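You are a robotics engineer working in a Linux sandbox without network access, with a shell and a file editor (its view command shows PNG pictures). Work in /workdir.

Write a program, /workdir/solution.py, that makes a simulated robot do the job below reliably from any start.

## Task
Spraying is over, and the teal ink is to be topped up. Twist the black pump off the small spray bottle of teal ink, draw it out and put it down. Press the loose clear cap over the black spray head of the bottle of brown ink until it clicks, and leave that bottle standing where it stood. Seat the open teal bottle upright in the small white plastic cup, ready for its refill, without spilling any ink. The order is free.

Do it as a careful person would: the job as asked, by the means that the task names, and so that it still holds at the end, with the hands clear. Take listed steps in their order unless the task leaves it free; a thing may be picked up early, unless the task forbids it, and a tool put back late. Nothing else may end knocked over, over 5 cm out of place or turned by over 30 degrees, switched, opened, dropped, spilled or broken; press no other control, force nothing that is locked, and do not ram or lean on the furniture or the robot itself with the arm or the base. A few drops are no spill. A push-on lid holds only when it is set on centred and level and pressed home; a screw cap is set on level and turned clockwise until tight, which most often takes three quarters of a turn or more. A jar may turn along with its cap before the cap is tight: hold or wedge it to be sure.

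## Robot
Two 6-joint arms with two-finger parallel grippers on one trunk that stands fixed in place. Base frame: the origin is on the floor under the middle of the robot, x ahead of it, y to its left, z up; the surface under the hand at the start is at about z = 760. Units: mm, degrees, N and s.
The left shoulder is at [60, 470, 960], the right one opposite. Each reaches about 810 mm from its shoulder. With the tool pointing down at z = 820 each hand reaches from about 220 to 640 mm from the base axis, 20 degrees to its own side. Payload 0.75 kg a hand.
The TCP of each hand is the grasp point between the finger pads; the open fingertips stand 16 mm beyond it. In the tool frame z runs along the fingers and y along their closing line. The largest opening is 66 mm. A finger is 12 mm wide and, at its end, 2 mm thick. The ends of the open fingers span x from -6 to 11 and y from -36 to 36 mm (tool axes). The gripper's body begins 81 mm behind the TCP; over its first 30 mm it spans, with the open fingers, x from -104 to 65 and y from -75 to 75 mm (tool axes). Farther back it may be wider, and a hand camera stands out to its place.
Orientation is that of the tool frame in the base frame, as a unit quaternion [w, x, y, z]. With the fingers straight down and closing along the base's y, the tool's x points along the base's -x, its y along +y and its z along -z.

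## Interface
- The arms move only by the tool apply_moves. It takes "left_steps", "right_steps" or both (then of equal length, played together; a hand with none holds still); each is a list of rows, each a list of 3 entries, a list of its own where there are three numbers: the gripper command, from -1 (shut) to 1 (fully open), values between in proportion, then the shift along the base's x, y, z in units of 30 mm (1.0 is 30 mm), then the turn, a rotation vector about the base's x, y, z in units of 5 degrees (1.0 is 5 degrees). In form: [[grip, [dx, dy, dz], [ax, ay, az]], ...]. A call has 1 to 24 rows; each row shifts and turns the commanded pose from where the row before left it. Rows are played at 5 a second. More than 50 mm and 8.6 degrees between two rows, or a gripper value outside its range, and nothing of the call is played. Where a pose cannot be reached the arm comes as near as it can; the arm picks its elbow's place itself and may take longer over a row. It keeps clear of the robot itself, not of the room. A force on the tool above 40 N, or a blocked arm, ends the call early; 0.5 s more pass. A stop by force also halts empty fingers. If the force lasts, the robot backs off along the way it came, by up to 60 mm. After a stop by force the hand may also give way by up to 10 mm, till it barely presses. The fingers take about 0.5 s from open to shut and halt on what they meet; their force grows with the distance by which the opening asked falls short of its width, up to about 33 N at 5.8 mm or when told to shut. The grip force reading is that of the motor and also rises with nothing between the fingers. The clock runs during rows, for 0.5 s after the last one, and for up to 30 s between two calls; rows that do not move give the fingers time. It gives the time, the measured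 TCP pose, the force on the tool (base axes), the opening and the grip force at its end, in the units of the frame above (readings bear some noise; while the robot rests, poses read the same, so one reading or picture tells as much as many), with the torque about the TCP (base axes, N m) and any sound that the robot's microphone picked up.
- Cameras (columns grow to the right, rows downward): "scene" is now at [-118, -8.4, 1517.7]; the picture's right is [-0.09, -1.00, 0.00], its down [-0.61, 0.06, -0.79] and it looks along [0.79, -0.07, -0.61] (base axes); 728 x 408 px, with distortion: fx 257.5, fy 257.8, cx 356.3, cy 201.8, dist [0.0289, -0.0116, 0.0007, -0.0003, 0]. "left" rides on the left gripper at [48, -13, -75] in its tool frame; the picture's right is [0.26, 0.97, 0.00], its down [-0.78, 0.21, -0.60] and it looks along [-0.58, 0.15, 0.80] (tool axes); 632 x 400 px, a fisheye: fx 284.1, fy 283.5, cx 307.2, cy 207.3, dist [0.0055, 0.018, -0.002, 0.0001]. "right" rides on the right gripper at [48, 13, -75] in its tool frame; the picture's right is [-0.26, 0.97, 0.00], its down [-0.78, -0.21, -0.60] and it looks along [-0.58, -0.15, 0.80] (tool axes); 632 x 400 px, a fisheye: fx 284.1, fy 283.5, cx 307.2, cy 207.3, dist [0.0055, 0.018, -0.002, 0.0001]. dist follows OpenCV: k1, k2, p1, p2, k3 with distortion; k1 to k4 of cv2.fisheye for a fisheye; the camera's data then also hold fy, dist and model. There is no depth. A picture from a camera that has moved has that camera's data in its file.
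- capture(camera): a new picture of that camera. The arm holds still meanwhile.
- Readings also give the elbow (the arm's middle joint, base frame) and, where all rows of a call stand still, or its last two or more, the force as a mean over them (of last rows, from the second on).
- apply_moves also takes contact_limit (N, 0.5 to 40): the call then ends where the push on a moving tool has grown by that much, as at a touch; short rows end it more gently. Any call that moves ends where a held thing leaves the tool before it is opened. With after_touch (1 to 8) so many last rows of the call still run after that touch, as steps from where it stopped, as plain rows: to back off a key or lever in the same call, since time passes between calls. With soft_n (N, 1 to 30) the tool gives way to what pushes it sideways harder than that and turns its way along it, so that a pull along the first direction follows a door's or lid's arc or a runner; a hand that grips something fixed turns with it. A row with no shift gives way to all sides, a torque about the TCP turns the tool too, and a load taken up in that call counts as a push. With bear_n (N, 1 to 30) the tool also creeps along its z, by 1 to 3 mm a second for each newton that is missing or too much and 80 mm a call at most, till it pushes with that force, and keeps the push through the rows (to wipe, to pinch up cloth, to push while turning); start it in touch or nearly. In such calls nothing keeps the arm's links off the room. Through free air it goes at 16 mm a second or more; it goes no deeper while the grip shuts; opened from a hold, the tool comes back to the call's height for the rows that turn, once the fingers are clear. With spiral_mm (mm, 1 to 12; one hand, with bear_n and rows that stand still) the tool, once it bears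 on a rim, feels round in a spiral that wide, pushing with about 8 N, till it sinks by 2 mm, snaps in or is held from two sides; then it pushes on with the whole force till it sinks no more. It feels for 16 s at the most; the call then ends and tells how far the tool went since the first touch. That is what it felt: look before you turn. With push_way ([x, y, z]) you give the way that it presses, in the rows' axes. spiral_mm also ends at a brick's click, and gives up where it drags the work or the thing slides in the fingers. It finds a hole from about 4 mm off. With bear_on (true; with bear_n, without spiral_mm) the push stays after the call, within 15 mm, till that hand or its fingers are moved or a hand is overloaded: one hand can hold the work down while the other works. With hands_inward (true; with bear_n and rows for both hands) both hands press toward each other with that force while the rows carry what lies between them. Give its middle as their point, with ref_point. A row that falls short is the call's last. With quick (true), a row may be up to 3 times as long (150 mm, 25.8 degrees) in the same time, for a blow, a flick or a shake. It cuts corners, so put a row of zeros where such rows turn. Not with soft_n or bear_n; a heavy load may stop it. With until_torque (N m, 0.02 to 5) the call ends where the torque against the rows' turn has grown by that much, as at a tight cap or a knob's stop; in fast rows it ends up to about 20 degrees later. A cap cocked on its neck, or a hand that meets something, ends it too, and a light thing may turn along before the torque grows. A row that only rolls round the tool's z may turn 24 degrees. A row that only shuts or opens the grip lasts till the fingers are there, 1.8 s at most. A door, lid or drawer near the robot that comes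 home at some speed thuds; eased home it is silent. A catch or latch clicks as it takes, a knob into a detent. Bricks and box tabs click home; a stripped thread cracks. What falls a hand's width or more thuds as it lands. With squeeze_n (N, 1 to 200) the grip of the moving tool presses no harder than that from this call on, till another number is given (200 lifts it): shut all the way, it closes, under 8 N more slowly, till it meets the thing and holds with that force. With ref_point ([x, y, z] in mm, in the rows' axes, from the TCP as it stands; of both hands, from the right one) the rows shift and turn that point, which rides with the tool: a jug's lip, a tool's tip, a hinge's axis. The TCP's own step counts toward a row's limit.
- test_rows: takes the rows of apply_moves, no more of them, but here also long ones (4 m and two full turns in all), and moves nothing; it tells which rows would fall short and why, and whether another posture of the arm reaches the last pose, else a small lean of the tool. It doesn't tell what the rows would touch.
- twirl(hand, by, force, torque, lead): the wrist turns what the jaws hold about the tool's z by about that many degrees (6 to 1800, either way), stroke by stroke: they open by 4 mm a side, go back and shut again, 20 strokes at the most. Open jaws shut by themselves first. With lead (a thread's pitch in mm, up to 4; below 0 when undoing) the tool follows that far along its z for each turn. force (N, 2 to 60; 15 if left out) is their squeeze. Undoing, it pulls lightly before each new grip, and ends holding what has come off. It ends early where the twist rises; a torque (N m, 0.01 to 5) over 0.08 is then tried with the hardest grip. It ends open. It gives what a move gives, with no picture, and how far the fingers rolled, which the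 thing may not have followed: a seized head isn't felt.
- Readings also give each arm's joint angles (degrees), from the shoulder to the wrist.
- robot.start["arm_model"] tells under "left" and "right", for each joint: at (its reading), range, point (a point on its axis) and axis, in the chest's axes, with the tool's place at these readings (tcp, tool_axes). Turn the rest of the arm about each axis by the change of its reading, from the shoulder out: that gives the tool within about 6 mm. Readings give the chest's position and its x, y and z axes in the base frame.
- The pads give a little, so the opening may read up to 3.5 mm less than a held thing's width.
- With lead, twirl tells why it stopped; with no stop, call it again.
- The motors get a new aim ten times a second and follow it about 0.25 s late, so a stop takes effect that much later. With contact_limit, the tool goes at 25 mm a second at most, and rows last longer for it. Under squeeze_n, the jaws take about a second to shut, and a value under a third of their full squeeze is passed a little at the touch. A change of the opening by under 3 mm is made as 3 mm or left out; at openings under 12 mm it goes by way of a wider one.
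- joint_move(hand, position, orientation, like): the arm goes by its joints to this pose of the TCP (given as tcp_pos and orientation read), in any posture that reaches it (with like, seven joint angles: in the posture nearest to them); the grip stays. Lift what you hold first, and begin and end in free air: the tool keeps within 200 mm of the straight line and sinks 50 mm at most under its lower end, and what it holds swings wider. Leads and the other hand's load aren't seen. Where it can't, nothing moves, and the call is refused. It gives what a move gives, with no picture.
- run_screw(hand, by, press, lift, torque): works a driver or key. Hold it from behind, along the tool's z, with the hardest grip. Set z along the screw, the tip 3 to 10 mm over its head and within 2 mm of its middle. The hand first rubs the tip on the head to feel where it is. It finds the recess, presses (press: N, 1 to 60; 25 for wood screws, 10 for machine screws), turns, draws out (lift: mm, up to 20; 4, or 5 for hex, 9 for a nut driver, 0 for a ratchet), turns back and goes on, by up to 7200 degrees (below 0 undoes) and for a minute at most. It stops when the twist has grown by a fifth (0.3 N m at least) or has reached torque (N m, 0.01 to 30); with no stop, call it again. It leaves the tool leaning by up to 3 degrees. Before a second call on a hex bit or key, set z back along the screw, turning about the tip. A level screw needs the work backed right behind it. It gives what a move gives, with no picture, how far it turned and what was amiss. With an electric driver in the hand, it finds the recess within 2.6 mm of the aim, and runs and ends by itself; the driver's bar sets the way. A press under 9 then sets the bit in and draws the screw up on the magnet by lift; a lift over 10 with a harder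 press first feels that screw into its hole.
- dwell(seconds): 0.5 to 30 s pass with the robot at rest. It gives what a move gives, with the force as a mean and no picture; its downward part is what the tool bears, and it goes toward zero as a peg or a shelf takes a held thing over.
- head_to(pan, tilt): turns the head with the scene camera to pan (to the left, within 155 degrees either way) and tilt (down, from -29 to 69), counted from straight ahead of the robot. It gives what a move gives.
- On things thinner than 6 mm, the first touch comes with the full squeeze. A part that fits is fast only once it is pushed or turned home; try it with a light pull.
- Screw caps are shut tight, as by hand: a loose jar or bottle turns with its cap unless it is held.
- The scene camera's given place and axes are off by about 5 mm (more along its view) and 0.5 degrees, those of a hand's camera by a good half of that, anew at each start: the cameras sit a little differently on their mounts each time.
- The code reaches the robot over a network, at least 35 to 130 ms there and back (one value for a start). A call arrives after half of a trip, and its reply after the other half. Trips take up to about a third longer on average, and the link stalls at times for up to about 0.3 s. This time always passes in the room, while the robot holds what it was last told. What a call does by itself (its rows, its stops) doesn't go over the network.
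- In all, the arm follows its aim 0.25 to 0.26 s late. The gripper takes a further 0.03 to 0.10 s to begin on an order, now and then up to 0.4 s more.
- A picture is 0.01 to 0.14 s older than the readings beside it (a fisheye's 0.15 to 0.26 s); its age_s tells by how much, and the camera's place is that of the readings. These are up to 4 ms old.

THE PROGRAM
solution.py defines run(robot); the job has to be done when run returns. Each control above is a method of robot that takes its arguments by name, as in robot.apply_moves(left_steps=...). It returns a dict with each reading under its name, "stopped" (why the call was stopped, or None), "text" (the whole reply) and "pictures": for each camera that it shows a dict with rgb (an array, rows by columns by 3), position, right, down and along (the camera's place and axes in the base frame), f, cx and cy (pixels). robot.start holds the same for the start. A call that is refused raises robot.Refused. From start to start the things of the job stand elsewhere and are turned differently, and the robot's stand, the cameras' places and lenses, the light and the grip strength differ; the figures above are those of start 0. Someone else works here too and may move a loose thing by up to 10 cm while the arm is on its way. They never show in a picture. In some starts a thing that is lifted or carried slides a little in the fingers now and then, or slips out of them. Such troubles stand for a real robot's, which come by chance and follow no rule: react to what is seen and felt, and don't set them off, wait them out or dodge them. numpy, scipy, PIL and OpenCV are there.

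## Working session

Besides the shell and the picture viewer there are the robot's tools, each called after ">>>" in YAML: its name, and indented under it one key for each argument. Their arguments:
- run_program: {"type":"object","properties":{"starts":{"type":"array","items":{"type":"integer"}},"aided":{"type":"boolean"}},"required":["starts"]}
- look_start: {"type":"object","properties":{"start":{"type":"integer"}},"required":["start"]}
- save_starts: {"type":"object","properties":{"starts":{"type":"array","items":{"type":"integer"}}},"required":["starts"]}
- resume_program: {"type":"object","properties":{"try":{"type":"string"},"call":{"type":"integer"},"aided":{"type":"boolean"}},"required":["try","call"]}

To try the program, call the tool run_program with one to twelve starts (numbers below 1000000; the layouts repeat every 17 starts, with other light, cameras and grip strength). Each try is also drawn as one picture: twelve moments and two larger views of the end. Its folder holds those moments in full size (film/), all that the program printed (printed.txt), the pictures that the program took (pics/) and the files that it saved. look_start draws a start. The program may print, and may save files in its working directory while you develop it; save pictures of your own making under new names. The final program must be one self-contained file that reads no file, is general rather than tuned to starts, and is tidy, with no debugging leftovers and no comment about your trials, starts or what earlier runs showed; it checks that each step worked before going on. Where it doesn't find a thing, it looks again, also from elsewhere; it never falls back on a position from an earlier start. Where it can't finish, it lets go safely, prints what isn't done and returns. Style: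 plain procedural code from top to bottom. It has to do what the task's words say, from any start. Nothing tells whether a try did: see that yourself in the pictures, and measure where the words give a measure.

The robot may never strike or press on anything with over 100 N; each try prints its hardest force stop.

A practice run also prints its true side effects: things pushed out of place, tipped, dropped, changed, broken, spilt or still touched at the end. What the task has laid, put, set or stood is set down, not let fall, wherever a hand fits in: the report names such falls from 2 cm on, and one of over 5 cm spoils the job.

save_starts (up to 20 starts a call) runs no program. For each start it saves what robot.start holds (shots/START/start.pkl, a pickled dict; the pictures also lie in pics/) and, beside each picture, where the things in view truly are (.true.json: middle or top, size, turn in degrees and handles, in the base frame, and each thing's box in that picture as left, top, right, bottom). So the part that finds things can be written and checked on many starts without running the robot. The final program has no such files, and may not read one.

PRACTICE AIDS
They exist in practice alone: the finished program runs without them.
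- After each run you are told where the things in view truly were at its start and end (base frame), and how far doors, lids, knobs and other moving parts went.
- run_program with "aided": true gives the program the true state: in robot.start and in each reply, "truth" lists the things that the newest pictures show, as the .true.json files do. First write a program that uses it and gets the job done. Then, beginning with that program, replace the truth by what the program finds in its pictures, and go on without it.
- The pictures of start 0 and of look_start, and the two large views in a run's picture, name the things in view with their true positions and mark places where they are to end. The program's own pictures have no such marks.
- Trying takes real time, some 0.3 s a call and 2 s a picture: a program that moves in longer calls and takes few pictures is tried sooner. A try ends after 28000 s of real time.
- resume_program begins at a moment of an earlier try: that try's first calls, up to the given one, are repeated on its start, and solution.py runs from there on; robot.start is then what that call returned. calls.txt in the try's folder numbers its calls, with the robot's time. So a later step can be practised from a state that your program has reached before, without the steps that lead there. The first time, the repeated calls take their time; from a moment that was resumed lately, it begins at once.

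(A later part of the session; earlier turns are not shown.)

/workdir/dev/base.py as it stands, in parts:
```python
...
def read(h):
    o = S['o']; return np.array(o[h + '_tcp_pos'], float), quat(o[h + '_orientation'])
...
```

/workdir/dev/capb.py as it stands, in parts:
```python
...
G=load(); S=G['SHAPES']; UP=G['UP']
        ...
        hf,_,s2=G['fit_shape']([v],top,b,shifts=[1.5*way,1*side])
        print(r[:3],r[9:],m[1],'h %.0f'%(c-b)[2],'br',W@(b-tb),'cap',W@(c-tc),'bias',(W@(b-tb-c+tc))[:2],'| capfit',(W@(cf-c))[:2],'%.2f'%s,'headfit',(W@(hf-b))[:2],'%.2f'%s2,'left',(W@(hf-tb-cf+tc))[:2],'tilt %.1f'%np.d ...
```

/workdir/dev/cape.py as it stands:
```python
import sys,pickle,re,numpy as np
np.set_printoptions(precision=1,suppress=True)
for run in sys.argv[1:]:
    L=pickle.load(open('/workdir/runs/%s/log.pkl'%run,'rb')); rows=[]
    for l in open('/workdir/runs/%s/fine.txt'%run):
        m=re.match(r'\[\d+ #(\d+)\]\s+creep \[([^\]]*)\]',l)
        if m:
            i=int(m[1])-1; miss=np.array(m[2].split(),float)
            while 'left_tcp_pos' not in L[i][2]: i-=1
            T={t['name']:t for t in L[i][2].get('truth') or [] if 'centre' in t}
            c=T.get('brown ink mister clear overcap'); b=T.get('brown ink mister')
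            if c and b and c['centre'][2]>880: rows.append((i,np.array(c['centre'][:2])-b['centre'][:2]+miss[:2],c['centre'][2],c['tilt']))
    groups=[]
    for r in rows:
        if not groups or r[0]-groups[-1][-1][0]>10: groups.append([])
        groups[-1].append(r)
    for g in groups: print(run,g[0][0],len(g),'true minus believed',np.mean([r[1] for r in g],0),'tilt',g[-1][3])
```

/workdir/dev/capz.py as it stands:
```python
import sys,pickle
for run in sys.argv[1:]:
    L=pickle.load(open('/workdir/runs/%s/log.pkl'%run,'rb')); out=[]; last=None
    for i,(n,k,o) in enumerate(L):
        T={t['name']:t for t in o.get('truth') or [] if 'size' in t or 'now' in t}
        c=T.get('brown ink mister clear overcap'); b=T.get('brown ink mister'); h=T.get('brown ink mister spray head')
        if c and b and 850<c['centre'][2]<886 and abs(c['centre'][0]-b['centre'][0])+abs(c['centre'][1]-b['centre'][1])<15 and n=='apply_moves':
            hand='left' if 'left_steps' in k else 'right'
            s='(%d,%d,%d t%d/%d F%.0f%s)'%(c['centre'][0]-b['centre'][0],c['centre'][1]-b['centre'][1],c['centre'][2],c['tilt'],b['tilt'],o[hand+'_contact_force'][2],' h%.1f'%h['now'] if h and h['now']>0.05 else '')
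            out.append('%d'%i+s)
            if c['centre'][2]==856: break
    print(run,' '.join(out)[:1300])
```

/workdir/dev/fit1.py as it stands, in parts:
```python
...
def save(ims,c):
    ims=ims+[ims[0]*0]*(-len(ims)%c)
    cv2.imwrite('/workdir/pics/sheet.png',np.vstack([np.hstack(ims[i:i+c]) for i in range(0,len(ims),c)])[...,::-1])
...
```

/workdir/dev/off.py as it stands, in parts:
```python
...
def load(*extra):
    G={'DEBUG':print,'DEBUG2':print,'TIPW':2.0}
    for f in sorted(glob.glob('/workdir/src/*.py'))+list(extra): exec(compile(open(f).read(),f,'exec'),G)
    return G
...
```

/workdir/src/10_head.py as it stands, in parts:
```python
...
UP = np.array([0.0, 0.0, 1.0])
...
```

```bash
cd /workdir; cp solution.py dev/sol_026.py; python3 dev/capz.py 026_start8 | cut -c1-1000; grep -E "creep|aim|both|over" runs/026_start8/fine.txt | head -34 | cut -c1-110; cat > dev/steps.py <<'E'
import sys,glob,numpy as np
np.set_printoptions(precision=2,suppress=True,linewidth=200)
for r in sys.argv[1:]:
    R=np.array([l.split('step')[1].split() for l in open('/workdir/runs/%s/fine.txt'%r) if '   step' in l],float).reshape(-1,4,6)
    out=r
    for j in (0,4):
        before,change,cmd,moved=R[:,:,j].T
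        for s in (1,-1):
            m=change*s>0.015; mv=m&(moved*s>0.03)
            out+=' | j%d%+d n%d ask %.2f got %.2f sd %.2f restlead %.2f'%(j+1,s,m.sum(),change[m].mean(),moved[m].mean(),(moved-change)[m].std(),(cmd-moved)[mv].mean() if mv.any() else np.nan)
    print(out)
    print('    still joints moved per step (mean, sd):',R[:,3,[2,3,5]].mean(0),R[:,3,[2,3,5]].std(0), 'lead',R[:,2,[2,3,5]].mean(0))
E
python3 dev/steps.py 026_start39 026_start2 026_start4 026_start8 026_start9 026_start11
```

```text
026_start8 119(1,-1,884 t2/0 F1) 120(1,0,881 t2/0 F4) 121(2,-1,880 t2/0 F5) 122(2,-2,880 t2/1 F5 h0.4) 137(3,-1,884 t2/0 F2) 138(2,0,881 t2/0 F0) 139(2,0,882 t1/0 F-2) 140(2,-1,882 t2/0 F3) 141(3,-2,882 t2/0 F6) 142(2,-1,880 t2/0 F4 h0.1) 162(0,1,885 t2/0 F-2) 163(1,2,883 t2/0 F3) 164(1,1,884 t2/0 F-2) 165(0,1,884 t2/0 F0) 166(0,1,884 t2/0 F-0) 167(0,1,884 t2/0 F-2) 168(0,1,884 t2/0 F-1) 169(1,0,884 t2/0 F4) 170(1,1,883 t2/0 F1) 171(1,0,883 t2/0 F5) 172(0,0,879 t2/0 F2) 173(-1,1,879 t1/0 F0) 174(0,2,879 t1/0 F1) 175(0,0,879 t2/0 F4) 176(0,-1,878 t2/0 F2) 177(0,1,877 t1/0 F-0) 178(0,1,877 t1/0 F0) 179(0,1,877 t1/0 F-2) 180(1,-1,878 t2/0 F4) 181(0,0,878 t1/0 F1) 182(0,1,876 t1/0 F3) 183(0,0,875 t1/0 F5) 184(1,0,872 t1/0 F7) 187(1,0,867 t1/0 F2) 188(1,0,864 t1/0 F4) 189(1,0,864 t1/0 F4) 190(2,0,864 t1/1 F4) 191(1,-1,864 t1/0 F6) 192(1,-1,864 t1/0 F-3) 193(1,-1,864 t0/0 F-4) 194(1,-1,864 t0/0 F-9) 195(1,-1,864 t0/0 F-3) 198(1,-1,864 t0/0 F-5) 199(1,-1,864 t0/0 F-2) 200(1,-1,864 t0/0 F-4) 2
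[146 #108] both [422.47163306   4.49617936 758.70076989]
[146 #108] aim [-0.11402498  0.14805703  0.        ] [ 0.76895948 -0.99846417  0.        ]
[152 #113] both [422.48891478   4.36278605 758.82504728]
[152 #113] aim [ 0.02670026 -0.03456803  0.        ] [ 0.61187649 -0.79217814  0.        ]
[152 #113]    creep [ -0.1  -1.2 -16.9] lead -1.54 free -inf model -0.31 -3.3
[153 #114]    creep [  0.6  -0.8 -17.1] lead -1.53 free -1.54 model -0.31 -3.5
[154 #115]    creep [ -0.4   0.4 -17.7] lead -1.53 free -1.53 model -0.31 1.3
[155 #116]    creep [ -0.5  -0.1 -15.2] lead -0.40 free -1.53 model -0.31 0.3
[155 #117]    creep [ -0.5   0.9 -14.9] lead -0.13 free -0.40 model -0.31 5.4
[156 #118]    creep [  0.3   0.  -14.3] lead -0.74 free -0.13 model -0.31 -0.4
[157 #119]    creep [ -0.1   0.5 -14. ] lead -0.23 free -0.13 model -0.31 4.2
[158 #120]    creep [ 0.   0.3 -9.6] lead -0.37 free -0.13 model -0.31 0.9
[159 #121]    creep [ 0.1 -0.2 -7. ] lead -0.29 free -0.13 model -0.31 3.6
[160 #122]    creep [-0.3  0.3 -6.1] lead -0.07 free -0.13 model -0.31 5.0
[161 #123]    creep [-1.1  1.1 -5.7] lead 0.17 free -0.13 model -0.31 5.2
[162 #125] over [  0.99  -0.97 104.58]
[165 #129] both [422.46   4.34 758.81]
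[165 #129] aim [-0.  0.  0.] [ 0.66 -0.86  0.  ]
[169 #133] both [422.33   4.38 758.77]
[169 #133] aim [-0.04  0.05  0.  ] [ 0.58 -0.75  0.  ]
[169 #133]    creep [ -0.   -0.5 -17.5] lead -1.57 free -inf model -0.31 -4.3
[170 #134]    creep [ -0.9   0.3 -18. ] lead -0.21 free -1.57 model -0.31 4.2
[171 #135]    creep [ -0.5   0.6 -17.8] lead -0.73 free -0.21 model -0.31 1.6
[172 #136]    creep [  0.2   0.2 -15.7] lead -0.35 free -0.21 model -0.31 1.6
[173 #137]    creep [  0.1  -0.5 -12.6] lead -0.33 free -0.21 model -0.31 2.0
[174 #138]    creep [-0.9 -0.4 -9.7] lead -0.33 free -0.21 model -0.31 1.5
[175 #139]    creep [-0.2 -1.1 -7.4] lead -0.95 free -0.21 model -0.31 0.2
[175 #140]    creep [ 0.3 -1.3 -8.2] lead -0.91 free -0.21 model -0.31 -1.9
[176 #141]    creep [-0.4  0.  -8.5] lead -0.96 free -0.21 model -0.31 3.0
[177 #142]    creep [-1.2  0.9 -8.7] lead -0.18 free -0.21 model -0.31 5.8
[178 #143]    creep [-0.6  0.  -5.6] lead -0.08 free -0.21 model -0.31 3.6
[179 #145] over [  0.32   0.26 104.59]
[183 #149] both [421.98   4.3  758.91]
[183 #149] aim [-0.22  0.29  0.  ] [ 0.78 -1.02  0.  ]
026_start39 | j1+1 n55 ask 0.05 got 0.04 sd 0.07 restlead 0.15 | j1-1 n26 ask -0.05 got -0.09 sd 0.09 restlead -0.07 | j5+1 n29 ask 0.14 got 0.22 sd 0.19 restlead 0.11 | j5-1 n76 ask -0.11 got -0.13 sd 0.17 restlead -0.23
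    still joints moved per step (mean, sd): [-0.   -0.   -0.01] [0.02 0.09 0.14] lead [-0.32 -0.03  0.13]
026_start2 | j1+1 n27 ask 0.04 got 0.04 sd 0.06 restlead 0.11 | j1-1 n27 ask -0.05 got -0.04 sd 0.04 restlead -0.14 | j5+1 n46 ask 0.19 got 0.21 sd 0.27 restlead 0.17 | j5-1 n57 ask -0.17 got -0.22 sd 0.25 restlead -0.16
    still joints moved per step (mean, sd): [-0.  0. -0.] [0.03 0.1  0.08] lead [-0.35 -0.03  0.01]
026_start4 | j1+1 n11 ask 0.03 got 0.04 sd 0.04 restlead 0.10 | j1-1 n12 ask -0.03 got -0.03 sd 0.04 restlead -0.11 | j5+1 n34 ask 0.23 got 0.25 sd 0.24 restlead 0.21 | j5-1 n52 ask -0.15 got -0.25 sd 0.25 restlead -0.13
    still joints moved per step (mean, sd): [-0. -0. -0.] [0.04 0.06 0.06] lead [-0.43 -0.01  0.04]
026_start8 | j1+1 n23 ask 0.04 got 0.05 sd 0.03 restlead 0.11 | j1-1 n19 ask -0.03 got -0.03 sd 0.04 restlead -0.10 | j5+1 n31 ask 0.15 got 0.19 sd 0.20 restlead 0.14 | j5-1 n70 ask -0.14 got -0.16 sd 0.20 restlead -0.21
    still joints moved per step (mean, sd): [-0.01 -0.   -0.  ] [0.08 0.08 0.08] lead [-0.31  0.03 -0.02]
026_start9 | j1+1 n19 ask 0.03 got 0.04 sd 0.03 restlead 0.11 | j1-1 n22 ask -0.03 got -0.03 sd 0.04 restlead -0.15 | j5+1 n19 ask 0.15 got 0.22 sd 0.21 restlead 0.09 | j5-1 n41 ask -0.15 got -0.21 sd 0.23 restlead -0.17
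    still joints moved per step (mean, sd): [-0.   -0.01  0.01] [0.07 0.11 0.15] lead [-0.34  0.07 -0.03]
026_start11 | j1+1 n13 ask 0.03 got 0.03 sd 0.04 restlead 0.12 | j1-1 n8 ask -0.02 got -0.04 sd 0.03 restlead -0.08 | j5+1 n33 ask 0.18 got 0.13 sd 0.18 restlead 0.30 | j5-1 n38 ask -0.15 got -0.26 sd 0.23 restlead -0.08
    still joints moved per step (mean, sd): [ 0.01  0.01 -0.01] [0.06 0.05 0.08] lead [-0.47 -0.03 -0.01]
```

```bash
cd /workdir; python3 dev/cape.py 026_start39 026_start2 026_start4 026_start8 026_start9 026_start11; for r in runs/026*; do echo $r $(grep -h " plan " $r/fine.txt | cut -d' ' -f5-) $(grep -h -E "\] both" $r/fine.txt | sed -n 2p | cut -d' ' -f3-) $(grep -h -E "\] aim" $r/fine.txt | sed -n 2p | cut -d' ' -f3-); done; cd dev; python3 capb.py 026_start39 026_start2 026_start4 026_start8 026_start9 026_start11 | awk 'NR%2==0'
```

```text
026_start39 109 33 true minus believed [-0.3  0.4] tilt 2
026_start2 109 11 true minus believed [-1.4  2.3] tilt 2
026_start4 108 20 true minus believed [0.1 0.2] tilt 2
026_start8 111 9 true minus believed [ 1.4 -0.2] tilt 2
026_start8 131 30 true minus believed [1.  0.1] tilt 2
026_start9 112 10 true minus believed [0.6 0.1] tilt 1
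026_start11 111 15 true minus believed [-0.4  0.4] tilt 2
runs/026_start11 [15, 0] left both [468.93551994 49.31145899 760.53699801] aim [-0.5004211 0.517378 0. ] [ 1.04338932 -1.07874484 0. ]
runs/026_start2 [15, 0] left both [419.98716002 5.74698998 761.90669331] aim [-0.68809696 0.88411994 0. ] [ 0.01578584 -0.02028286 0. ]
runs/026_start39 [0, 20] left both [369.85937227 364.68552167 759.20663969] aim [-0.55199325 -0.01317862 0. ] [-1.15288383 -0.02752464 0. ]
runs/026_start4 [15, 0] left both [468.32499468 52.90959594 759.83098078] aim [-0.38921531 0.39791854 0. ] [ 0.17197646 -0.17582202 0. ]
runs/026_start8 [15, 0] left both [422.48891478 4.36278605 758.82504728] aim [ 0.02670026 -0.03456803 0. ] [ 0.61187649 -0.79217814 0. ]
runs/026_start9 [25, 20] left both [463.87779643 -1.04925641 758.46701444] aim [-1.22534991 0.68228757 0. ] [ 0.96003867 -0.53455951 0. ]
026 39 111 h 116 br [ 1.78 -3.36 -0.79] cap [ 1.54 -3.48  0.08] bias [0.24 0.12] | capfit [-0.03 -0.59] 0.62 headfit [-0.78 -0.52] 0.99 left [-0.5   0.19] tilt -2.5
026 2 111 h 115 br [-4.54  3.52  1.91] cap [-3.52  3.59 -0.04] bias [-1.02 -0.07] | capfit [-0.13  0.33] 0.90 headfit [-1.51 -0.34] 1.52 left [-2.4  -0.74] tilt -2.0
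026 4 110 h 116 br [-3.25  0.84 -0.17] cap [-4.42  0.9  -0.61] bias [ 1.17 -0.06] | capfit [0.4  0.12] 0.93 headfit [-1.29  0.08] 1.38 left [-0.52 -0.1 ] tilt -2.5
026 8 113 h 116 br [-1.93  4.64 -1.17] cap [-4.33  3.23 -0.79] bias [2.39 1.4 ] | capfit [1.15 0.15] 0.76 headfit [-0.67 -0.83] 1.64 left [0.57 0.43] tilt -2.3
026 8 133 h 117 br [-2.07  4.51 -1.23] cap [-3.81  3.23 -0.21] bias [1.74 1.28] | capfit [ 0.69 -0.1 ] 0.71 headfit [-0.58 -0.86] 1.63 left [0.47 0.53] tilt -2.2
026 8 153 h 116 br [-2.06  4.35 -1.09] cap [-4.24  3.08 -0.56] bias [2.18 1.28] | capfit [ 1.08 -0.11] 0.71 headfit [-0.63 -0.78] 1.66 left [0.47 0.6 ] tilt -2.0
026 9 114 h 117 br [-4.84 -3.9  -1.53] cap [-7.5  -4.14 -0.41] bias [2.66 0.24] | capfit [0.49 0.74] 0.65 headfit [-1.66 -0.59] 1.72 left [ 0.51 -1.09] tilt -2.0
026 11 113 h 113 br [-0.25 -1.24  0.54] cap [-1.81 -1.5  -0.39] bias [1.56 0.26] | capfit [1.58 0.39] 0.92 headfit [-1.2  -0.04] 1.37 left [-1.22 -0.18] tilt -2.5
```

```bash
cd /workdir/dev; python3 - <<'E'
s=open('capb.py').read()
a=s.index("        print(r[:3]")
s=s[:a]+'''        b0=G['fit_shape']([v],S['brown'],np.r_[b[:2],760],shifts=2*np.eye(3)[:2])[0]
        h0=G['fit_shape']([v],S['head'],b0,shifts=[way])[0]; h1=G['fit_shape']([v],S['head'],b,shifts=[way])[0]
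        cf=G['fit_shape']([vv],S['held cap'],c,ax,shifts=[way])[0]
        b3=G['fit_shape']([v],S['brown'],b0,shifts=2*np.eye(3))[0]
        e=lambda x:way@(x-tb-c+tc)
        ROWS.append([int(r[:3]),int(r[9:]),G['angle_between'](a[:,2],-UP),e(b),e(h1),e(b0),e(h0),way@(cf-c),b[2]-760,side@(b-tb-c+tc),side@(b0-tb-c+tc),e(b3),b3[2]-760])
R=np.array(ROWS); np.save('capb3.npy',R)
'''
s=s.replace("for r in sys.argv","ROWS=[]\nfor r in sys.argv")
open('capb3.py','w').write(s)
E
python3 capb3.py $(cd ../runs; ls -d 024* 025* 026*); python3 - <<'E'
import numpy as np
np.set_printoptions(precision=1,suppress=True,linewidth=200)
R=np.load('/workdir/dev/capb3.npy')
keys=sorted({(r[0],r[1]) for r in R}); M=np.array([R[(R[:,0]==a)&(R[:,1]==b)].mean(0) for a,b in keys])
print('run start tilt | both, head(both), single, head(single), capfit, z, lat both, lat single, 3d single, z'); print(M)
for n,v in dict(both=M[:,3],hb=M[:,4],hb_half=M[:,4]-M[:,7]/2,single=M[:,5],hs=M[:,6],hs_half=M[:,6]-M[:,7]/2,hs_full=M[:,6]-M[:,7],s_half=M[:,5]-M[:,7]/2,s_full=M[:,5]-M[:,7],avg=(M[:,4]+M[:,6]-M[:,7])/2,latb=M[:,9],lats=M[:,10]).items(): print(n,'%.2f %.2f'%(v.mean(),v.std()),'%.1f %.1f'%(v.min(),v.max()))
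E
```

```text
run start tilt | both, head(both), single, head(single), capfit, z, lat both, lat single, 3d single, z
[[24.   3.  39.7  2.5  1.7  1.9  0.8  0.6 -0.6 -0.   0.2  2.9 -1.1]
 [24.   6.   4.8  0.6  0.6  1.3  0.6  1.  -0.1  0.2  0.1  1.8 -2. ]
 [24.  22.   0.8  1.1  0.9  1.6  0.7  0.  -0.6  0.3  0.1  2.  -1.9]
 [24.  29.  19.4  1.4  0.8  1.6  0.8  0.8  0.  -0.2 -0.5  2.1 -1.1]
 [25.   6.   7.5  0.4  0.3  1.1  0.4  0.1  0.4 -0.1  0.   1.4 -1.1]
 [25.   7.  22.   1.6  0.9  1.3  0.4  0.7 -0.4 -0.  -0.1  1.9 -1.2]
 [25.  10.  22.9  1.1  0.5  1.7  0.9  0.9  0.4 -0.4 -0.   2.4 -1.5]
 [25.  22.   3.  -0.5 -0.8 -0.4 -1.1 -0.9 -1.   0.1  0.1  0.3 -2.7]
 [26.   2.  17.  -1.  -1.8  0.1 -0.4 -0.   1.9  0.3  0.2  0.3 -0.4]
 [26.   4.  17.   1.4  0.9  1.8  0.7  0.4 -0.2  0.2  0.   2.5 -1.5]
 [26.   8.  17.   2.1  1.9  2.   1.1  1.1 -1.2  1.3  1.1  2.8 -1.8]
 [26.   9.  27.   2.8  1.4  2.3 -0.2  0.7 -1.3  0.2  0.3  3.7 -2.7]
 [26.  11.  17.3  1.5  0.9  2.1  1.2  1.4  0.4  0.1 -0.1  2.5 -0.9]
 [26.  39.   2.5  0.3 -0.1  0.5 -0.3 -0.7 -0.7  0.3  0.3  1.1 -2.1]]
both 1.11 1.03 -1.0 2.8
hb 0.58 0.94 -1.8 1.9
hb_half 0.37 0.77 -1.8 1.4
single 1.34 0.76 -0.4 2.3
hs 0.39 0.64 -1.1 1.2
hs_half 0.18 0.42 -0.7 0.6
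hs_full -0.04 0.38 -0.8 0.6
s_half 1.13 0.54 0.1 2.0
s_full 0.91 0.46 0.1 1.6
avg 0.27 0.53 -1.1 1.0
latb 0.17 0.37 -0.4 1.3
lats 0.13 0.32 -0.5 1.1
```

```bash
cd /workdir && ls && wc -l src/*.py && cat build.sh && cat dev/lib.py dev/tap.py
```

```text
__pycache__
build.sh
dev
pics
runs
shots
solution.py
src
start0
   45 src/10_head.py
  239 src/20_kin.py
  217 src/30_cam.py
  171 src/40_see.py
   39 src/45_bare.py
   78 src/50_plan.py
   97 src/55_moves.py
  199 src/60_take.py
  104 src/70_job.py
  247 src/80_teal.py
   55 src/90_run.py
 1491 total
#!/bin/bash
cat src/*.py "$@" dev/tap.py > solution.py && python3 -m py_compile solution.py
NAMES={'teal':'teal ink mister','brown':'brown ink mister','cap':'brown ink mister clear overcap','cup':'mixing cup','pump':'teal ink mister pump collar','body':'teal ink mister'}
def TT(*names):
    DEBUG2('   truth',[(n,t['centre'],t.get('tilt'),t.get('yaw')) for n in names for t in [TRUTH.get(NAMES.get(n,n))] if t])
def show(hand):
    r=state['reply']; DEBUG2(hand,'pose',pose(hand)[0],'F',r[hand+'_contact_force'],'T',r[hand+'_torque'],'w',opening(hand),'gf',r[hand+'_grip_force'],'e',angles(hand)-state['command'][hand])
def checkpoint(tag):
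    S={k:v for k,v in state.items() if k not in ('robot','views')}
    S['calls']=state.get('calls',0)+len(_LOG)-1
    _pickle.dump(S,open('ck_%s.pkl'%tag,'wb')); DEBUG2('CHECKPOINT',tag,'call',S['calls'])
def restore(robot,run,tag,calls=None):
    state.clear(); state.update(_pickle.load(open('/workdir/runs/%s/ck_%s.pkl'%(run,tag),'rb'))); state['robot']=robot
    if calls: state['calls']=calls


# ---- development wrapper
import pickle as _pickle, time as _time
_LOG = []
TRUTH = {}
TIPW = 2.0
def DEBUG(*a):
    np.set_printoptions(precision=2, suppress=True, linewidth=200)
    DEBUG2(*a)
    print("[%.0f #%d]" % (state["reply"].get("clock", 0), len(_LOG)), *a)
def DEBUG2(*a):
    _FINE.append('[%.0f #%d] ' % (state['reply'].get('clock', 0), len(_LOG)) + ' '.join(map(str, a)))
_FINE = []
def _note(o):
    for t in o.get('truth') or []:
        if 'size' in t and 'centre' in t: TRUTH[t['name']] = t
class _Tap:
    def __init__(s, robot):
        s.r = robot; s.start = robot.start; s.Refused = robot.Refused
        _LOG.append(('start', {}, robot.start)); _note(robot.start)
    def __getattr__(s, n):
        f = getattr(s.r, n)
        def g(**k):
            o = f(**k); _LOG.append((n, k, o)); _note(o)
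            if n != 'capture':
                extra = [l for l in o['text'].split('\n') if l and not l.startswith(('left_', 'right_', 'chest', 'head pan', 'clock', 'left joints', 'right joints'))]
                if extra: DEBUG('  TEXT', n, extra)
            return o
        return g
_run = run
def run(robot):
    try:
        _run(_Tap(robot))
    finally:
        _pickle.dump(_LOG, open('log.pkl', 'wb'))
        _pickle.dump({k: state.get(k) for k in ('offset', 'camera_fix', 'mount', 'things', 'model')}, open('state.pkl', 'wb'))
        open('fine.txt', 'w').write('\n'.join(_FINE))
        print('cpu', _time.process_time())
```

```bash
cd /workdir && cat src/10_head.py src/20_kin.py src/30_cam.py
```

```text
"""Cap the brown ink mister, take the pump off the teal one and seat it in the white cup.

The joints read some degrees off, so the program first calibrates both arms and all
cameras on the print of the table. From then on it plans in true base coordinates,
measures each thing again just before it touches it, and looks at what the fingers hold.
Units are mm, degrees, N and s.
"""
import itertools

import cv2
import numpy as np
from scipy.optimize import least_squares
from scipy.spatial.transform import Rotation

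TABLE = 760.0
UP = np.array([0.0, 0.0, 1.0])
HANDS = ("left", "right")
OTHER = {"left": "right", "right": "left"}
SIDE = {"left": 1.0, "right": -1.0}
SHOULDER = {"left": np.array([60.0, 470.0, 960.0]), "right": np.array([60.0, -470.0, 960.0])}
PLATFORM_FRONT, PLATFORM_TOP = 182.0, 835.0

JOINTS = [0, 1, 3, 4, 5, 6]
STIFFNESS = np.array([4.0, 3.7, 8.0, 8.0, 8.0, 8.0])  # N m for each degree
WRIST_TO_TCP = 200.0
FULL_OPENING = 66.0
FINGERTIP = np.array([8.6, 33.0, 15.5])

# Radius and height that each thing takes up on the table.
BULK = {"teal": (15, 112), "brown": (15, 112), "cap": (12, 31), "cup": (31, 55), "pump": (60, 27),
        "body": (15, 77)}
# Height of the grasp from above on each thing, and its width there. "body" is the open teal bottle.
GRASP = {"cap": 22.0, "teal": 83.0, "body": 61.0}
WIDTH = {"cap": 23.5, "teal": 26.0, "pump": 26.0, "body": 28.0}
SIDE_GRASP, SIDE_DEPTH = 22.0, 7.0
SEAT_TOP, HEAD_TOP, CUP_FLOOR = 88.0, 105.0, 4.0
GRASP_OPENING, DRAW, CREEP_FORCE = 52.0, 95.0, 2.0

state = {}


class Failure(Exception):
    """A step could not be done."""


# ---------------------------------------------------------------- geometry and arm model

def unit(v):
    return v / (np.linalg.norm(v, axis=-1, keepdims=True) + 1e-12)


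def turn(rotvec):
    """Rotation matrix of a rotation vector in degrees."""
    return cv2.Rodrigues(np.radians(np.asarray(rotvec, float)))[0]


def turn_between(start, end):
    return np.degrees(Rotation.from_matrix(end @ start.T).as_rotvec())


def angle_between(a, b):
    return np.degrees(np.arccos(np.clip(unit(a) @ unit(b), -1, 1)))


def square_up(axes):
    u, _, v = np.linalg.svd(axes)
    return u @ v


def bearing(hand, point):
    return np.degrees(np.arctan2(point[1] - SHOULDER[hand][1], point[0] - SHOULDER[hand][0]))


def tool_axes(yaw, tilt=0.0, roll=0.0):
    """Fingers down, leaned by tilt toward the direction yaw, and rolled about themselves."""
    return turn([0, 0, yaw]) @ turn([0, -tilt, 0]) @ np.diag([-1.0, 1.0, -1.0]) @ turn([0, 0, roll])


def forward(hand, q):
    """Tool position, tool axes and Jacobian (per radian) for six joint angles."""
    model = state["model"][hand]
    axes, shift, directions, points = np.eye(3), np.array([0.0, 0.0, SHOULDER[hand][2]]), [], []
    for axis, point, change in zip(model["axis"], model["point"], q - model["at"]):
        directions.append(axes @ axis)
        points.append(axes @ point + shift)
        step = turn(axis * change)
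        shift = shift + axes @ (point - step @ point)
        axes = axes @ step
    position = axes @ model["tcp"] + shift
    jacobian = np.vstack([np.cross(directions, position - np.array(points)).T, np.array(directions).T])
    return position, axes @ model["axes"], jacobian


def true_pose(hand, q):
    return forward(hand, q + state["offset"][hand])[:2]


def inverse(hand, position, axes, q):
    """Motor angles near q that truly put the tool at this pose, or None."""
    q = np.array(q, float)
    weight = np.array([1, 1, 1, 200, 200, 200.0])
    for _ in range(40):
        now, now_axes, jacobian = forward(hand, q + state["offset"][hand])
        error = np.r_[position - now, np.radians(turn_between(now_axes, axes))] * weight
        if np.linalg.norm(error) < 0.03:
            return q
        jacobian = jacobian * weight[:, None]
        step = np.degrees(np.linalg.solve(jacobian.T @ jacobian + 4 * np.eye(6), jacobian.T @ error))
        q += step * min(1.0, 25 / np.abs(step).max())
    return None


# ---------------------------------------------------------------- readings and motion

def begin(robot):
    state.clear()
    state.update(robot=robot, reply=robot.start, model={}, offset={}, command={}, grip={}, mount={},
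                 camera_fix={name: np.zeros(6) for name in HANDS + ("scene",)}, things={}, held={},
                 heard="")
    for hand in HANDS:
        given = robot.start["arm_model"][hand]
        state["model"][hand] = {
            "axis": unit(np.array(given["axis"], float)[JOINTS]), "point": np.array(given["point"], float)[JOINTS],
            "at": np.array(given["at"], float)[JOINTS], "range": np.array(given["range"], float)[JOINTS],
            "tcp": np.array(given["tcp"], float), "axes": square_up(np.array(given["tool_axes"], float).T)}
        state["offset"][hand] = np.zeros(6)
        state["grip"][hand] = 1.0
        state["command"][hand] = angles(hand)
        position, axes, _ = forward(hand, angles(hand))
        place, view_axes = given_place(robot.start["pictures"][hand])
        state["mount"][hand] = (axes.T @ (place - position), axes.T @ view_axes)


def call(control, **arguments):
    reply = getattr(state["robot"], control)(**arguments)
    if "left_tcp_pos" in reply:
        state["reply"] = reply
    state["heard"] += "".join(line for line in reply["text"].splitlines() if line.startswith("heard"))
    return reply


def angles(hand):
    """Motor angles, refined by the finer reading of the tool's position."""
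    q = np.array(state["reply"][hand + "_joint angles"], float)[JOINTS]
    position, _, jacobian = forward(hand, q)
    jacobian = np.radians(jacobian[:3])
    error = np.array(state["reply"][hand + "_tcp_pos"]) - position
    return q + jacobian.T @ np.linalg.solve(jacobian @ jacobian.T + 25 * np.eye(3), error)


def pose(hand):
    return true_pose(hand, angles(hand))


def opening(hand):
    return float(state["reply"][hand + "_grip_width"])


def friction(hand, q):
    """By how much a command has to lead each joint to drag it backward and forward."""
    position, axes, _ = forward(hand, q)
    reach = np.linalg.norm((position - WRIST_TO_TCP * axes[:, 2] - SHOULDER[hand])[:2]) / 1000
    return np.array([[-0.16, -0.19 - 5.0 * reach, -0.78, -0.25, -0.25, -0.3],
                     [0.16, 0.7 - 1.9 * reach, 0.0, 0.25, 0.25, 0.3]])


def travel(hand, q):
    """Swing the arm by its joints through free air."""
    position, axes, _ = forward(hand, q)
    x, y, z, w = Rotation.from_matrix(axes).as_quat()
    state["command"][hand] = q
    reply = call("joint_move", hand=hand, position=position.tolist(), orientation=[w, x, y, z],
                 like=np.insert(q, 2, 0.0).tolist())
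    check_stop(hand, reply)


def check_stop(hand, reply):
    if reply["stopped"]:
        state["command"][hand] = angles(hand) + friction(hand, angles(hand)).mean(0)
        raise Failure("the %s hand was stopped: %s" % (hand, reply["stopped"]))


def play(hand, commands, **options):
    """Send commanded joint angles, one set a row. Returns the last reply."""
    position, axes, _ = forward(hand, state["command"][hand])
    rows = []
    for q in commands:
        goal, goal_axes, _ = forward(hand, q)
        shift, rotation = goal - position, turn_between(axes, goal_axes)
        parts = int(max(np.linalg.norm(shift) / 48, np.linalg.norm(rotation) / 8.4)) + 1
        rows += [[state["grip"][hand], (shift / parts / 30).tolist(), (rotation / parts / 5).tolist()]] * parts
        position, axes = goal, goal_axes
    state["command"][hand] = commands[-1]
    for first in range(0, len(rows), 24):
        reply = call("apply_moves", **{hand + "_steps": rows[first:first + 24]}, **options)
        check_stop(hand, reply)
    return reply


def relax(hand):
    """Put the command in the middle of the friction, where the joints neither push nor creep."""
    q = angles(hand)
    play(hand, [q + friction(hand, q).mean(0)])


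def follow(hand, path, force=None):
    """Follow motor angles, leading each joint through its friction and bearing down with a force."""
    last = angles(hand)
    back, ahead = friction(hand, last)
    share = np.clip((state["command"][hand] - last - back) / (ahead - back), 0, 1) if force is None else np.full(6, 0.5)
    commands = []
    for q in path:
        back, ahead = friction(hand, q)
        share = np.clip(share + 5 * (q - last), 0, 1)
        push = 0.0
        if force is not None:
            share[1] = 1.0
            push = -forward(hand, q)[2][2] / 1000 * force / STIFFNESS
        commands.append(q + back + share * (ahead - back) + push)
        last = q
    play(hand, commands)


def line(hand, position, axes, step=15.0, start=None):
    """Motor angles along the straight line from where the tool is to a pose, easing out at the end."""
    q = angles(hand) if start is None else start
    origin, origin_axes = true_pose(hand, q)
    rotation = turn_between(origin_axes, axes)
    count = int(1.5 * max(np.linalg.norm(position - origin) / step, np.linalg.norm(rotation) / 6)) + 1
    path = []
    for part in (1 - np.cos(np.pi * np.arange(1, count + 1) / count)) / 2:
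        q = inverse(hand, origin + part * (position - origin), turn(part * rotation) @ origin_axes, q)
        if q is None:
            raise Failure("the %s hand cannot reach %s" % (hand, np.round(position)))
        path.append(q)
    return path


def nudge(hand, change):
    """Move the joints by small angles; those that are not to move are kept well inside their friction."""
    q, command = angles(hand), state["command"][hand]
    back, ahead = friction(hand, q)
    margin = 0.08 * (ahead - back)
    still = np.clip(command, q + back + 2 * margin, q + ahead - 2 * margin)
    play(hand, [np.select([change > 0.015, change < -0.015], [np.maximum(command, q + ahead - margin) + change,
                                                            np.minimum(command, q + back + margin) + change], still)])


def settle(hand, goal, within):
    """Nudge the joints until the tool rests within so many mm of where these angles put it."""
    position, axes = true_pose(hand, goal)
    for _ in range(10):
        q = angles(hand)
        now, now_axes, jacobian = forward(hand, q + state["offset"][hand])
        miss, lean = position - now, np.linalg.norm(turn_between(now_axes, axes))
        DEBUG2("   settle", hand, np.round(miss, 1), round(lean, 2), np.round(goal - q, 2))
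        if np.linalg.norm(miss * [1, 1, 0.6]) < within and lean < max(1.0, within):
            break
        if q[1] - state["command"][hand][1] < -friction(hand, q)[1, 1] - 1.0:
            relax(hand)
            raise Failure("the %s hand has met something on its way down" % hand)
        aim = np.where(np.abs(goal - q) > [0, 0, 0, 0.6, 0.6, 0.6], goal, q)
        aim[:3] += np.degrees(np.linalg.solve(jacobian[:3, :3], position - true_pose(hand, aim)[0]))
        nudge(hand, 0.75 * (aim - q))


def move(hand, position, axes=None, step=15.0, within=None):
    """Take the tool straight to a true pose; step is the way per row."""
    path = line(hand, np.asarray(position, float), pose(hand)[1] if axes is None else axes, step)
    follow(hand, path)
    if within:
        settle(hand, path[-1], within)
    relax(hand)
    DEBUG2("   moved", hand, np.round(position - pose(hand)[0], 1))


def set_grip(hand, width, squeeze=200):
    """Open to a width, or with width 0 shut with this force. Returns the opening reached."""
    state["grip"][hand] = float(np.clip(2 * width / FULL_OPENING - 1, -1, 1))
    rows = [[state["grip"][hand], [0, 0, 0], [0, 0, 0]]] * (2 if width else 4)
    check_stop(hand, call("apply_moves", **{hand + "_steps": rows}, squeeze_n=squeeze))
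    return opening(hand)


# ---------------------------------------------------------------- cameras

def given_place(picture):
    axes = np.stack([picture["right"], picture["down"], picture["along"]], 1)
    return np.array(picture["position"], float), square_up(axes)


def snap(camera):
    """A picture with the arm at rest, and all that is needed to tell where it was taken."""
    picture = call("capture", camera=camera)["pictures"][camera]
    view = {"camera": camera, "picture": picture, "rgb": np.asarray(picture["rgb"]).astype(np.float32)}
    view["grey"] = view["rgb"].mean(2)
    if camera != "scene":
        view["q"], view["opening"] = angles(camera), opening(camera)
    return view


def look(camera):
    if camera != "scene":
        call("dwell", seconds=0.6)
    view = snap(camera)
    view["place"] = camera_place(view, state["offset"], state["camera_fix"])
    return view


def mounted(place, axes, fix):
    return place + axes @ fix[:3], axes @ turn(fix[3:])


def camera_place(view, offsets, fixes):
    """True position and axes of a view's camera under a calibration."""
    camera = view["camera"]
    if camera == "scene":
        return mounted(*given_place(view["picture"]), fixes[camera])
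    position, axes, _ = forward(camera, view["q"] + offsets[camera])
    place, view_axes = mounted(*state["mount"][camera], fixes[camera])
    return position + axes @ place, axes @ view_axes


def project(view, points, place=None):
    """Pixels (column, row) of points in the base frame."""
    position, axes = place or view["place"]
    picture = view["picture"]
    x, y, z = np.moveaxis((points - position) @ axes, -1, 0)
    k = picture["dist"]
    if picture["model"] == "fisheye":
        radius = np.hypot(x, y) + 1e-9
        theta = np.arctan2(radius, z)
        t = theta ** 2
        scale = theta * (1 + t * (k[0] + t * (k[1] + t * (k[2] + t * k[3])))) / radius
        u, v = x * scale, y * scale
    else:
        a, b = x / np.maximum(z, 1e-3), y / np.maximum(z, 1e-3)
        t = np.minimum(a * a + b * b, 3.5)
        scale = 1 + t * (k[0] + t * (k[1] + t * k[4]))
        u = a * scale + 2 * k[2] * a * b + k[3] * (t + 2 * a * a)
        v = b * scale + k[2] * (t + 2 * b * b) + 2 * k[3] * a * b
    return np.stack([picture["f"] * u + picture["cx"] - 0.5, picture["fy"] * v + picture["cy"] - 0.5], -1)


def sample(image, pixels):
    """Interpolated image values at pixels of any shape; 0 outside the image."""
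    flat = np.clip(pixels, -9, 9999).reshape(-1, 2).astype(np.float32)
    count = len(flat)
    flat = np.resize(flat, (-(-count // 1024), 1024, 2))
    values = cv2.remap(image, flat, None, cv2.INTER_LINEAR)
    return values.reshape((-1,) + image.shape[2:])[:count].reshape(pixels.shape[:-1] + image.shape[2:])


def table_grid(centre, half, step, height=TABLE):
    ticks = np.arange(-half, half + step / 2, step)
    x, y = np.meshgrid(centre[0] + ticks, centre[1] + ticks, indexing="ij")
    return np.stack([x, y, np.full_like(x, height)], -1)


# ---------------------------------------------------------------- calibration

PRINT_HEIGHT = TABLE + 2.0
# Postures for the survey: bearing from the work's, then the other joints.
SURVEY = [(0, -2, 88, 0, 85, 0), (14, 22, 66, -25, 80, 45), (-14, 24, 64, 25, 85, -45), (0, 27, 73, 0, 50, 0),
          (12, 5, 104, -35, 50, 50), (-12, 8, 100, 35, 50, -50), (0, 30, 42, 0, 105, 0), (0, 14, 92, 0, 78, 0),
          (15, -8, 104, 0, 106, 0), (-15, -4, 112, 0, 92, 0)]


def table_features(view, centre):
    """Features of the picture as laid flat on the table: their rays, places and descriptors."""
    step = 1.3
    grid = table_grid(centre, 520, step, PRINT_HEIGHT)
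    pixels = project(view, grid)
    position, axes = view["place"]
    dark = cv2.morphologyEx((view["grey"] < 0.42 * np.percentile(view["grey"], 75)).astype(np.uint8),
                            cv2.MORPH_OPEN, np.ones((9, 9)))
    clear = 1.0 - cv2.dilate(dark, np.ones((7, 7))).astype(np.float32)
    mask = (sample(clear, pixels) > 0.99) & (unit(grid - position)[..., 2] < -0.27)
    flat = sample(view["grey"], pixels).astype(np.uint8)
    keys, descriptors = cv2.SIFT_create(900, contrastThreshold=0.03).detectAndCompute(flat, mask.astype(np.uint8))
    places = grid[0, 0] + step * np.array([(key.pt[1] - 0.25, key.pt[0] - 0.25, 0) for key in keys]).reshape(-1, 3)
    return unit((places - position) @ axes), places[:, :2], descriptors


def table_matches(views, centre, gate):
    """Rows of (first view, second view, ray in the first, ray in the second) for shared features."""
    features = [table_features(view, centre) for view in views]
    found = []
    for i, j in itertools.combinations(range(len(views)), 2):
        (rays_a, places_a, words_a), (rays_b, places_b, words_b) = features[i], features[j]
        if min(len(rays_a), len(rays_b)) < 10:
            continue
        pairs = np.array([(m.queryIdx, m.trainIdx) for m, n in cv2.BFMatcher().knnMatch(words_a, words_b, k=2)
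                          if m.distance < 0.8 * n.distance], int).reshape(-1, 2)
        pairs = pairs[np.linalg.norm(places_a[pairs[:, 0]] - places_b[pairs[:, 1]], axis=1) < gate]
        if len(pairs) < 9:
            continue
        fitted, fits = cv2.findHomography(places_a[pairs[:, 0]], places_b[pairs[:, 1]], cv2.RANSAC, 2.5)
        if fitted is None or fits.sum() < 9:
            continue
        pairs = pairs[fits.ravel() > 0]
        found += [np.r_[i, j, rays_a[a], rays_b[b]] for a, b in pairs[::len(pairs) // 30 + 1]]
    return np.array(found).reshape(-1, 8)


def fingertip_pixels(views):
    """Where the two open fingertips show, from views of one hand with changing backgrounds."""
    grey = np.percentile([view["grey"] for view in views], 60, axis=0).astype(np.float32)
    tips = []
    for side in (-1, 1):
        tip = FINGERTIP * [1, side, 1]
        near, behind = project(views[0], np.array([tip, tip + [-2, 3 * side, -10]]), state["mount"][views[0]["camera"]])
        way = unit(near - behind)
        ticks = np.arange(-26, 26, 0.2)
        pixels = near + np.stack(np.meshgrid(ticks, ticks), -1)
        patch = sample(grey, pixels)
        finger = patch < (0.6 * np.percentile(patch, 4) + 0.4 * np.percentile(patch, 70))
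        labels = cv2.connectedComponents(finger.astype(np.uint8))[1]
        points = pixels[labels == np.bincount(labels[finger]).argmax()]
        tips.append(points[np.argmax(points @ way)])
    return np.array(tips)


def calibrate(views, centre):
    """Fit the joint offsets and camera mounts so that all views agree on the table's print."""
    cameras = HANDS + ("scene",)
    own = {hand: [view for view in views if view["camera"] == hand] for hand in HANDS}
    tips = {hand: fingertip_pixels(own[hand]) for hand in HANDS}
    spread = np.r_[[1.0, 0.7, 0.7, 2.5, 2.5, 2.5] * 2, [2, 2, 2, 0.3, 0.3, 0.3] * 2, [4, 4, 6, 0.5, 0.5, 0.5]]

    def unpack(x):
        parts = x.reshape(5, 6)
        return dict(zip(HANDS, parts[:2])), dict(zip(cameras, parts[2:]))

    def residuals(x, matches):
        offsets, fixes = unpack(x)
        positions, axes = map(np.array, zip(*(camera_place(view, offsets, fixes) for view in views)))
        first, second = matches[:, :2].astype(int).T
        errors = []
        for i, j, a, b in ((first, second, matches[:, 2:5], matches[:, 5:]),
                           (second, first, matches[:, 5:], matches[:, 2:5])):
            ray = np.einsum("nij,nj->ni", axes[i], a)
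            point = positions[i] + ray * ((PRINT_HEIGHT - positions[i, 2]) / ray[:, 2])[:, None]
            errors.append(280 * (unit(np.einsum("nji,nj->ni", axes[j], point - positions[j])) - b))
        errors = np.hstack(errors)
        errors = 0.2 * errors / (1 + (errors ** 2).sum(1, keepdims=True) / 2) ** 0.3
        tip_errors = [project(own[hand][0], FINGERTIP * [[1, -1, 1], [1, 1, 1]],
                              mounted(*state["mount"][hand], fixes[hand])) - tips[hand] for hand in HANDS]
        return np.r_[errors.ravel(), TIPW * np.ravel(tip_errors), x / spread]

    x = np.zeros(30)
    for gate in (130, 12):
        matches = table_matches(views, centre, gate)
        fit = least_squares(residuals, x, args=(matches,), x_scale=spread, max_nfev=30)
        x = fit.x
        state["offset"], state["camera_fix"] = unpack(x)
        for view in views:
            view["place"] = camera_place(view, state["offset"], state["camera_fix"])
    counts = {name: sum(views[int(i)]["camera"] == name for i in matches[:, :2].ravel()) for name in cameras}
    DEBUG2("calibration", counts, np.round(x.reshape(5, 6), 2), "median", np.median(np.abs(fit.fun[:-38])) / .2, "tips", np.round(fit.fun[-38:-30] / TIPW, 1), np.round([tips[h] for h in HANDS], 1).tolist())
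    if min(counts[hand] for hand in HANDS) < 50:
        raise Failure("the cameras see too little of the table's print")


def park(hand, away=25.0):
    """Draw the hand up and aside, out of the way of the other arm and the cameras."""
    travel(hand, np.array([state["work_bearing"][hand] - away, -22, 100, 0, 90, 0]))


def work_centre():
    """The middle of the work: the stretch of table before the printed mat."""
    start_pan = state["reply"]["head pan, tilt"][0]
    for pan in (0, 40, -40, 80, -80):
        call("head_to", pan=start_pan + pan, tilt=45)
        view = look("scene")
        grid = table_grid((500, 0), 1200, 10)
        red, green, blue = np.moveaxis(sample(view["rgb"] / np.median(view["rgb"], (0, 1)), project(view, grid)), -1, 0)
        mat = (np.minimum(green, blue) > 1.2 * red + 0.05) & ((grid - view["place"][0]) @ view["place"][1][:, 2] > 300)
        count, labels = cv2.connectedComponents(cv2.dilate(mat.astype(np.uint8), np.ones((7, 7))))
        if count > 1 and np.bincount(labels[mat]).max() > 350:
            middle = grid[mat & (labels == np.bincount(labels[mat]).argmax())].mean(0)
            return middle - 270 * unit(middle * [1, 1, 0]), middle
    raise Failure("the work mat is not in sight")


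def survey(centre):
    """Pictures of the work from many postures of both arms."""
    state["work_bearing"] = {hand: -SIDE[hand] * bearing(hand, centre) for hand in HANDS}
    for hand in HANDS:
        park(hand)
    offset = centre - given_place(state["robot"].start["pictures"]["scene"])[0]
    call("head_to", pan=float(np.degrees(np.arctan2(offset[1], offset[0]))), tilt=48)
    views = [look("scene")]
    for hand in HANDS:
        for posture in SURVEY:
            travel(hand, np.array(posture, float) + [state["work_bearing"][hand], 0, 0, 0, 0, 0])
            views.append(look(hand))
        park(hand)
    return views
```

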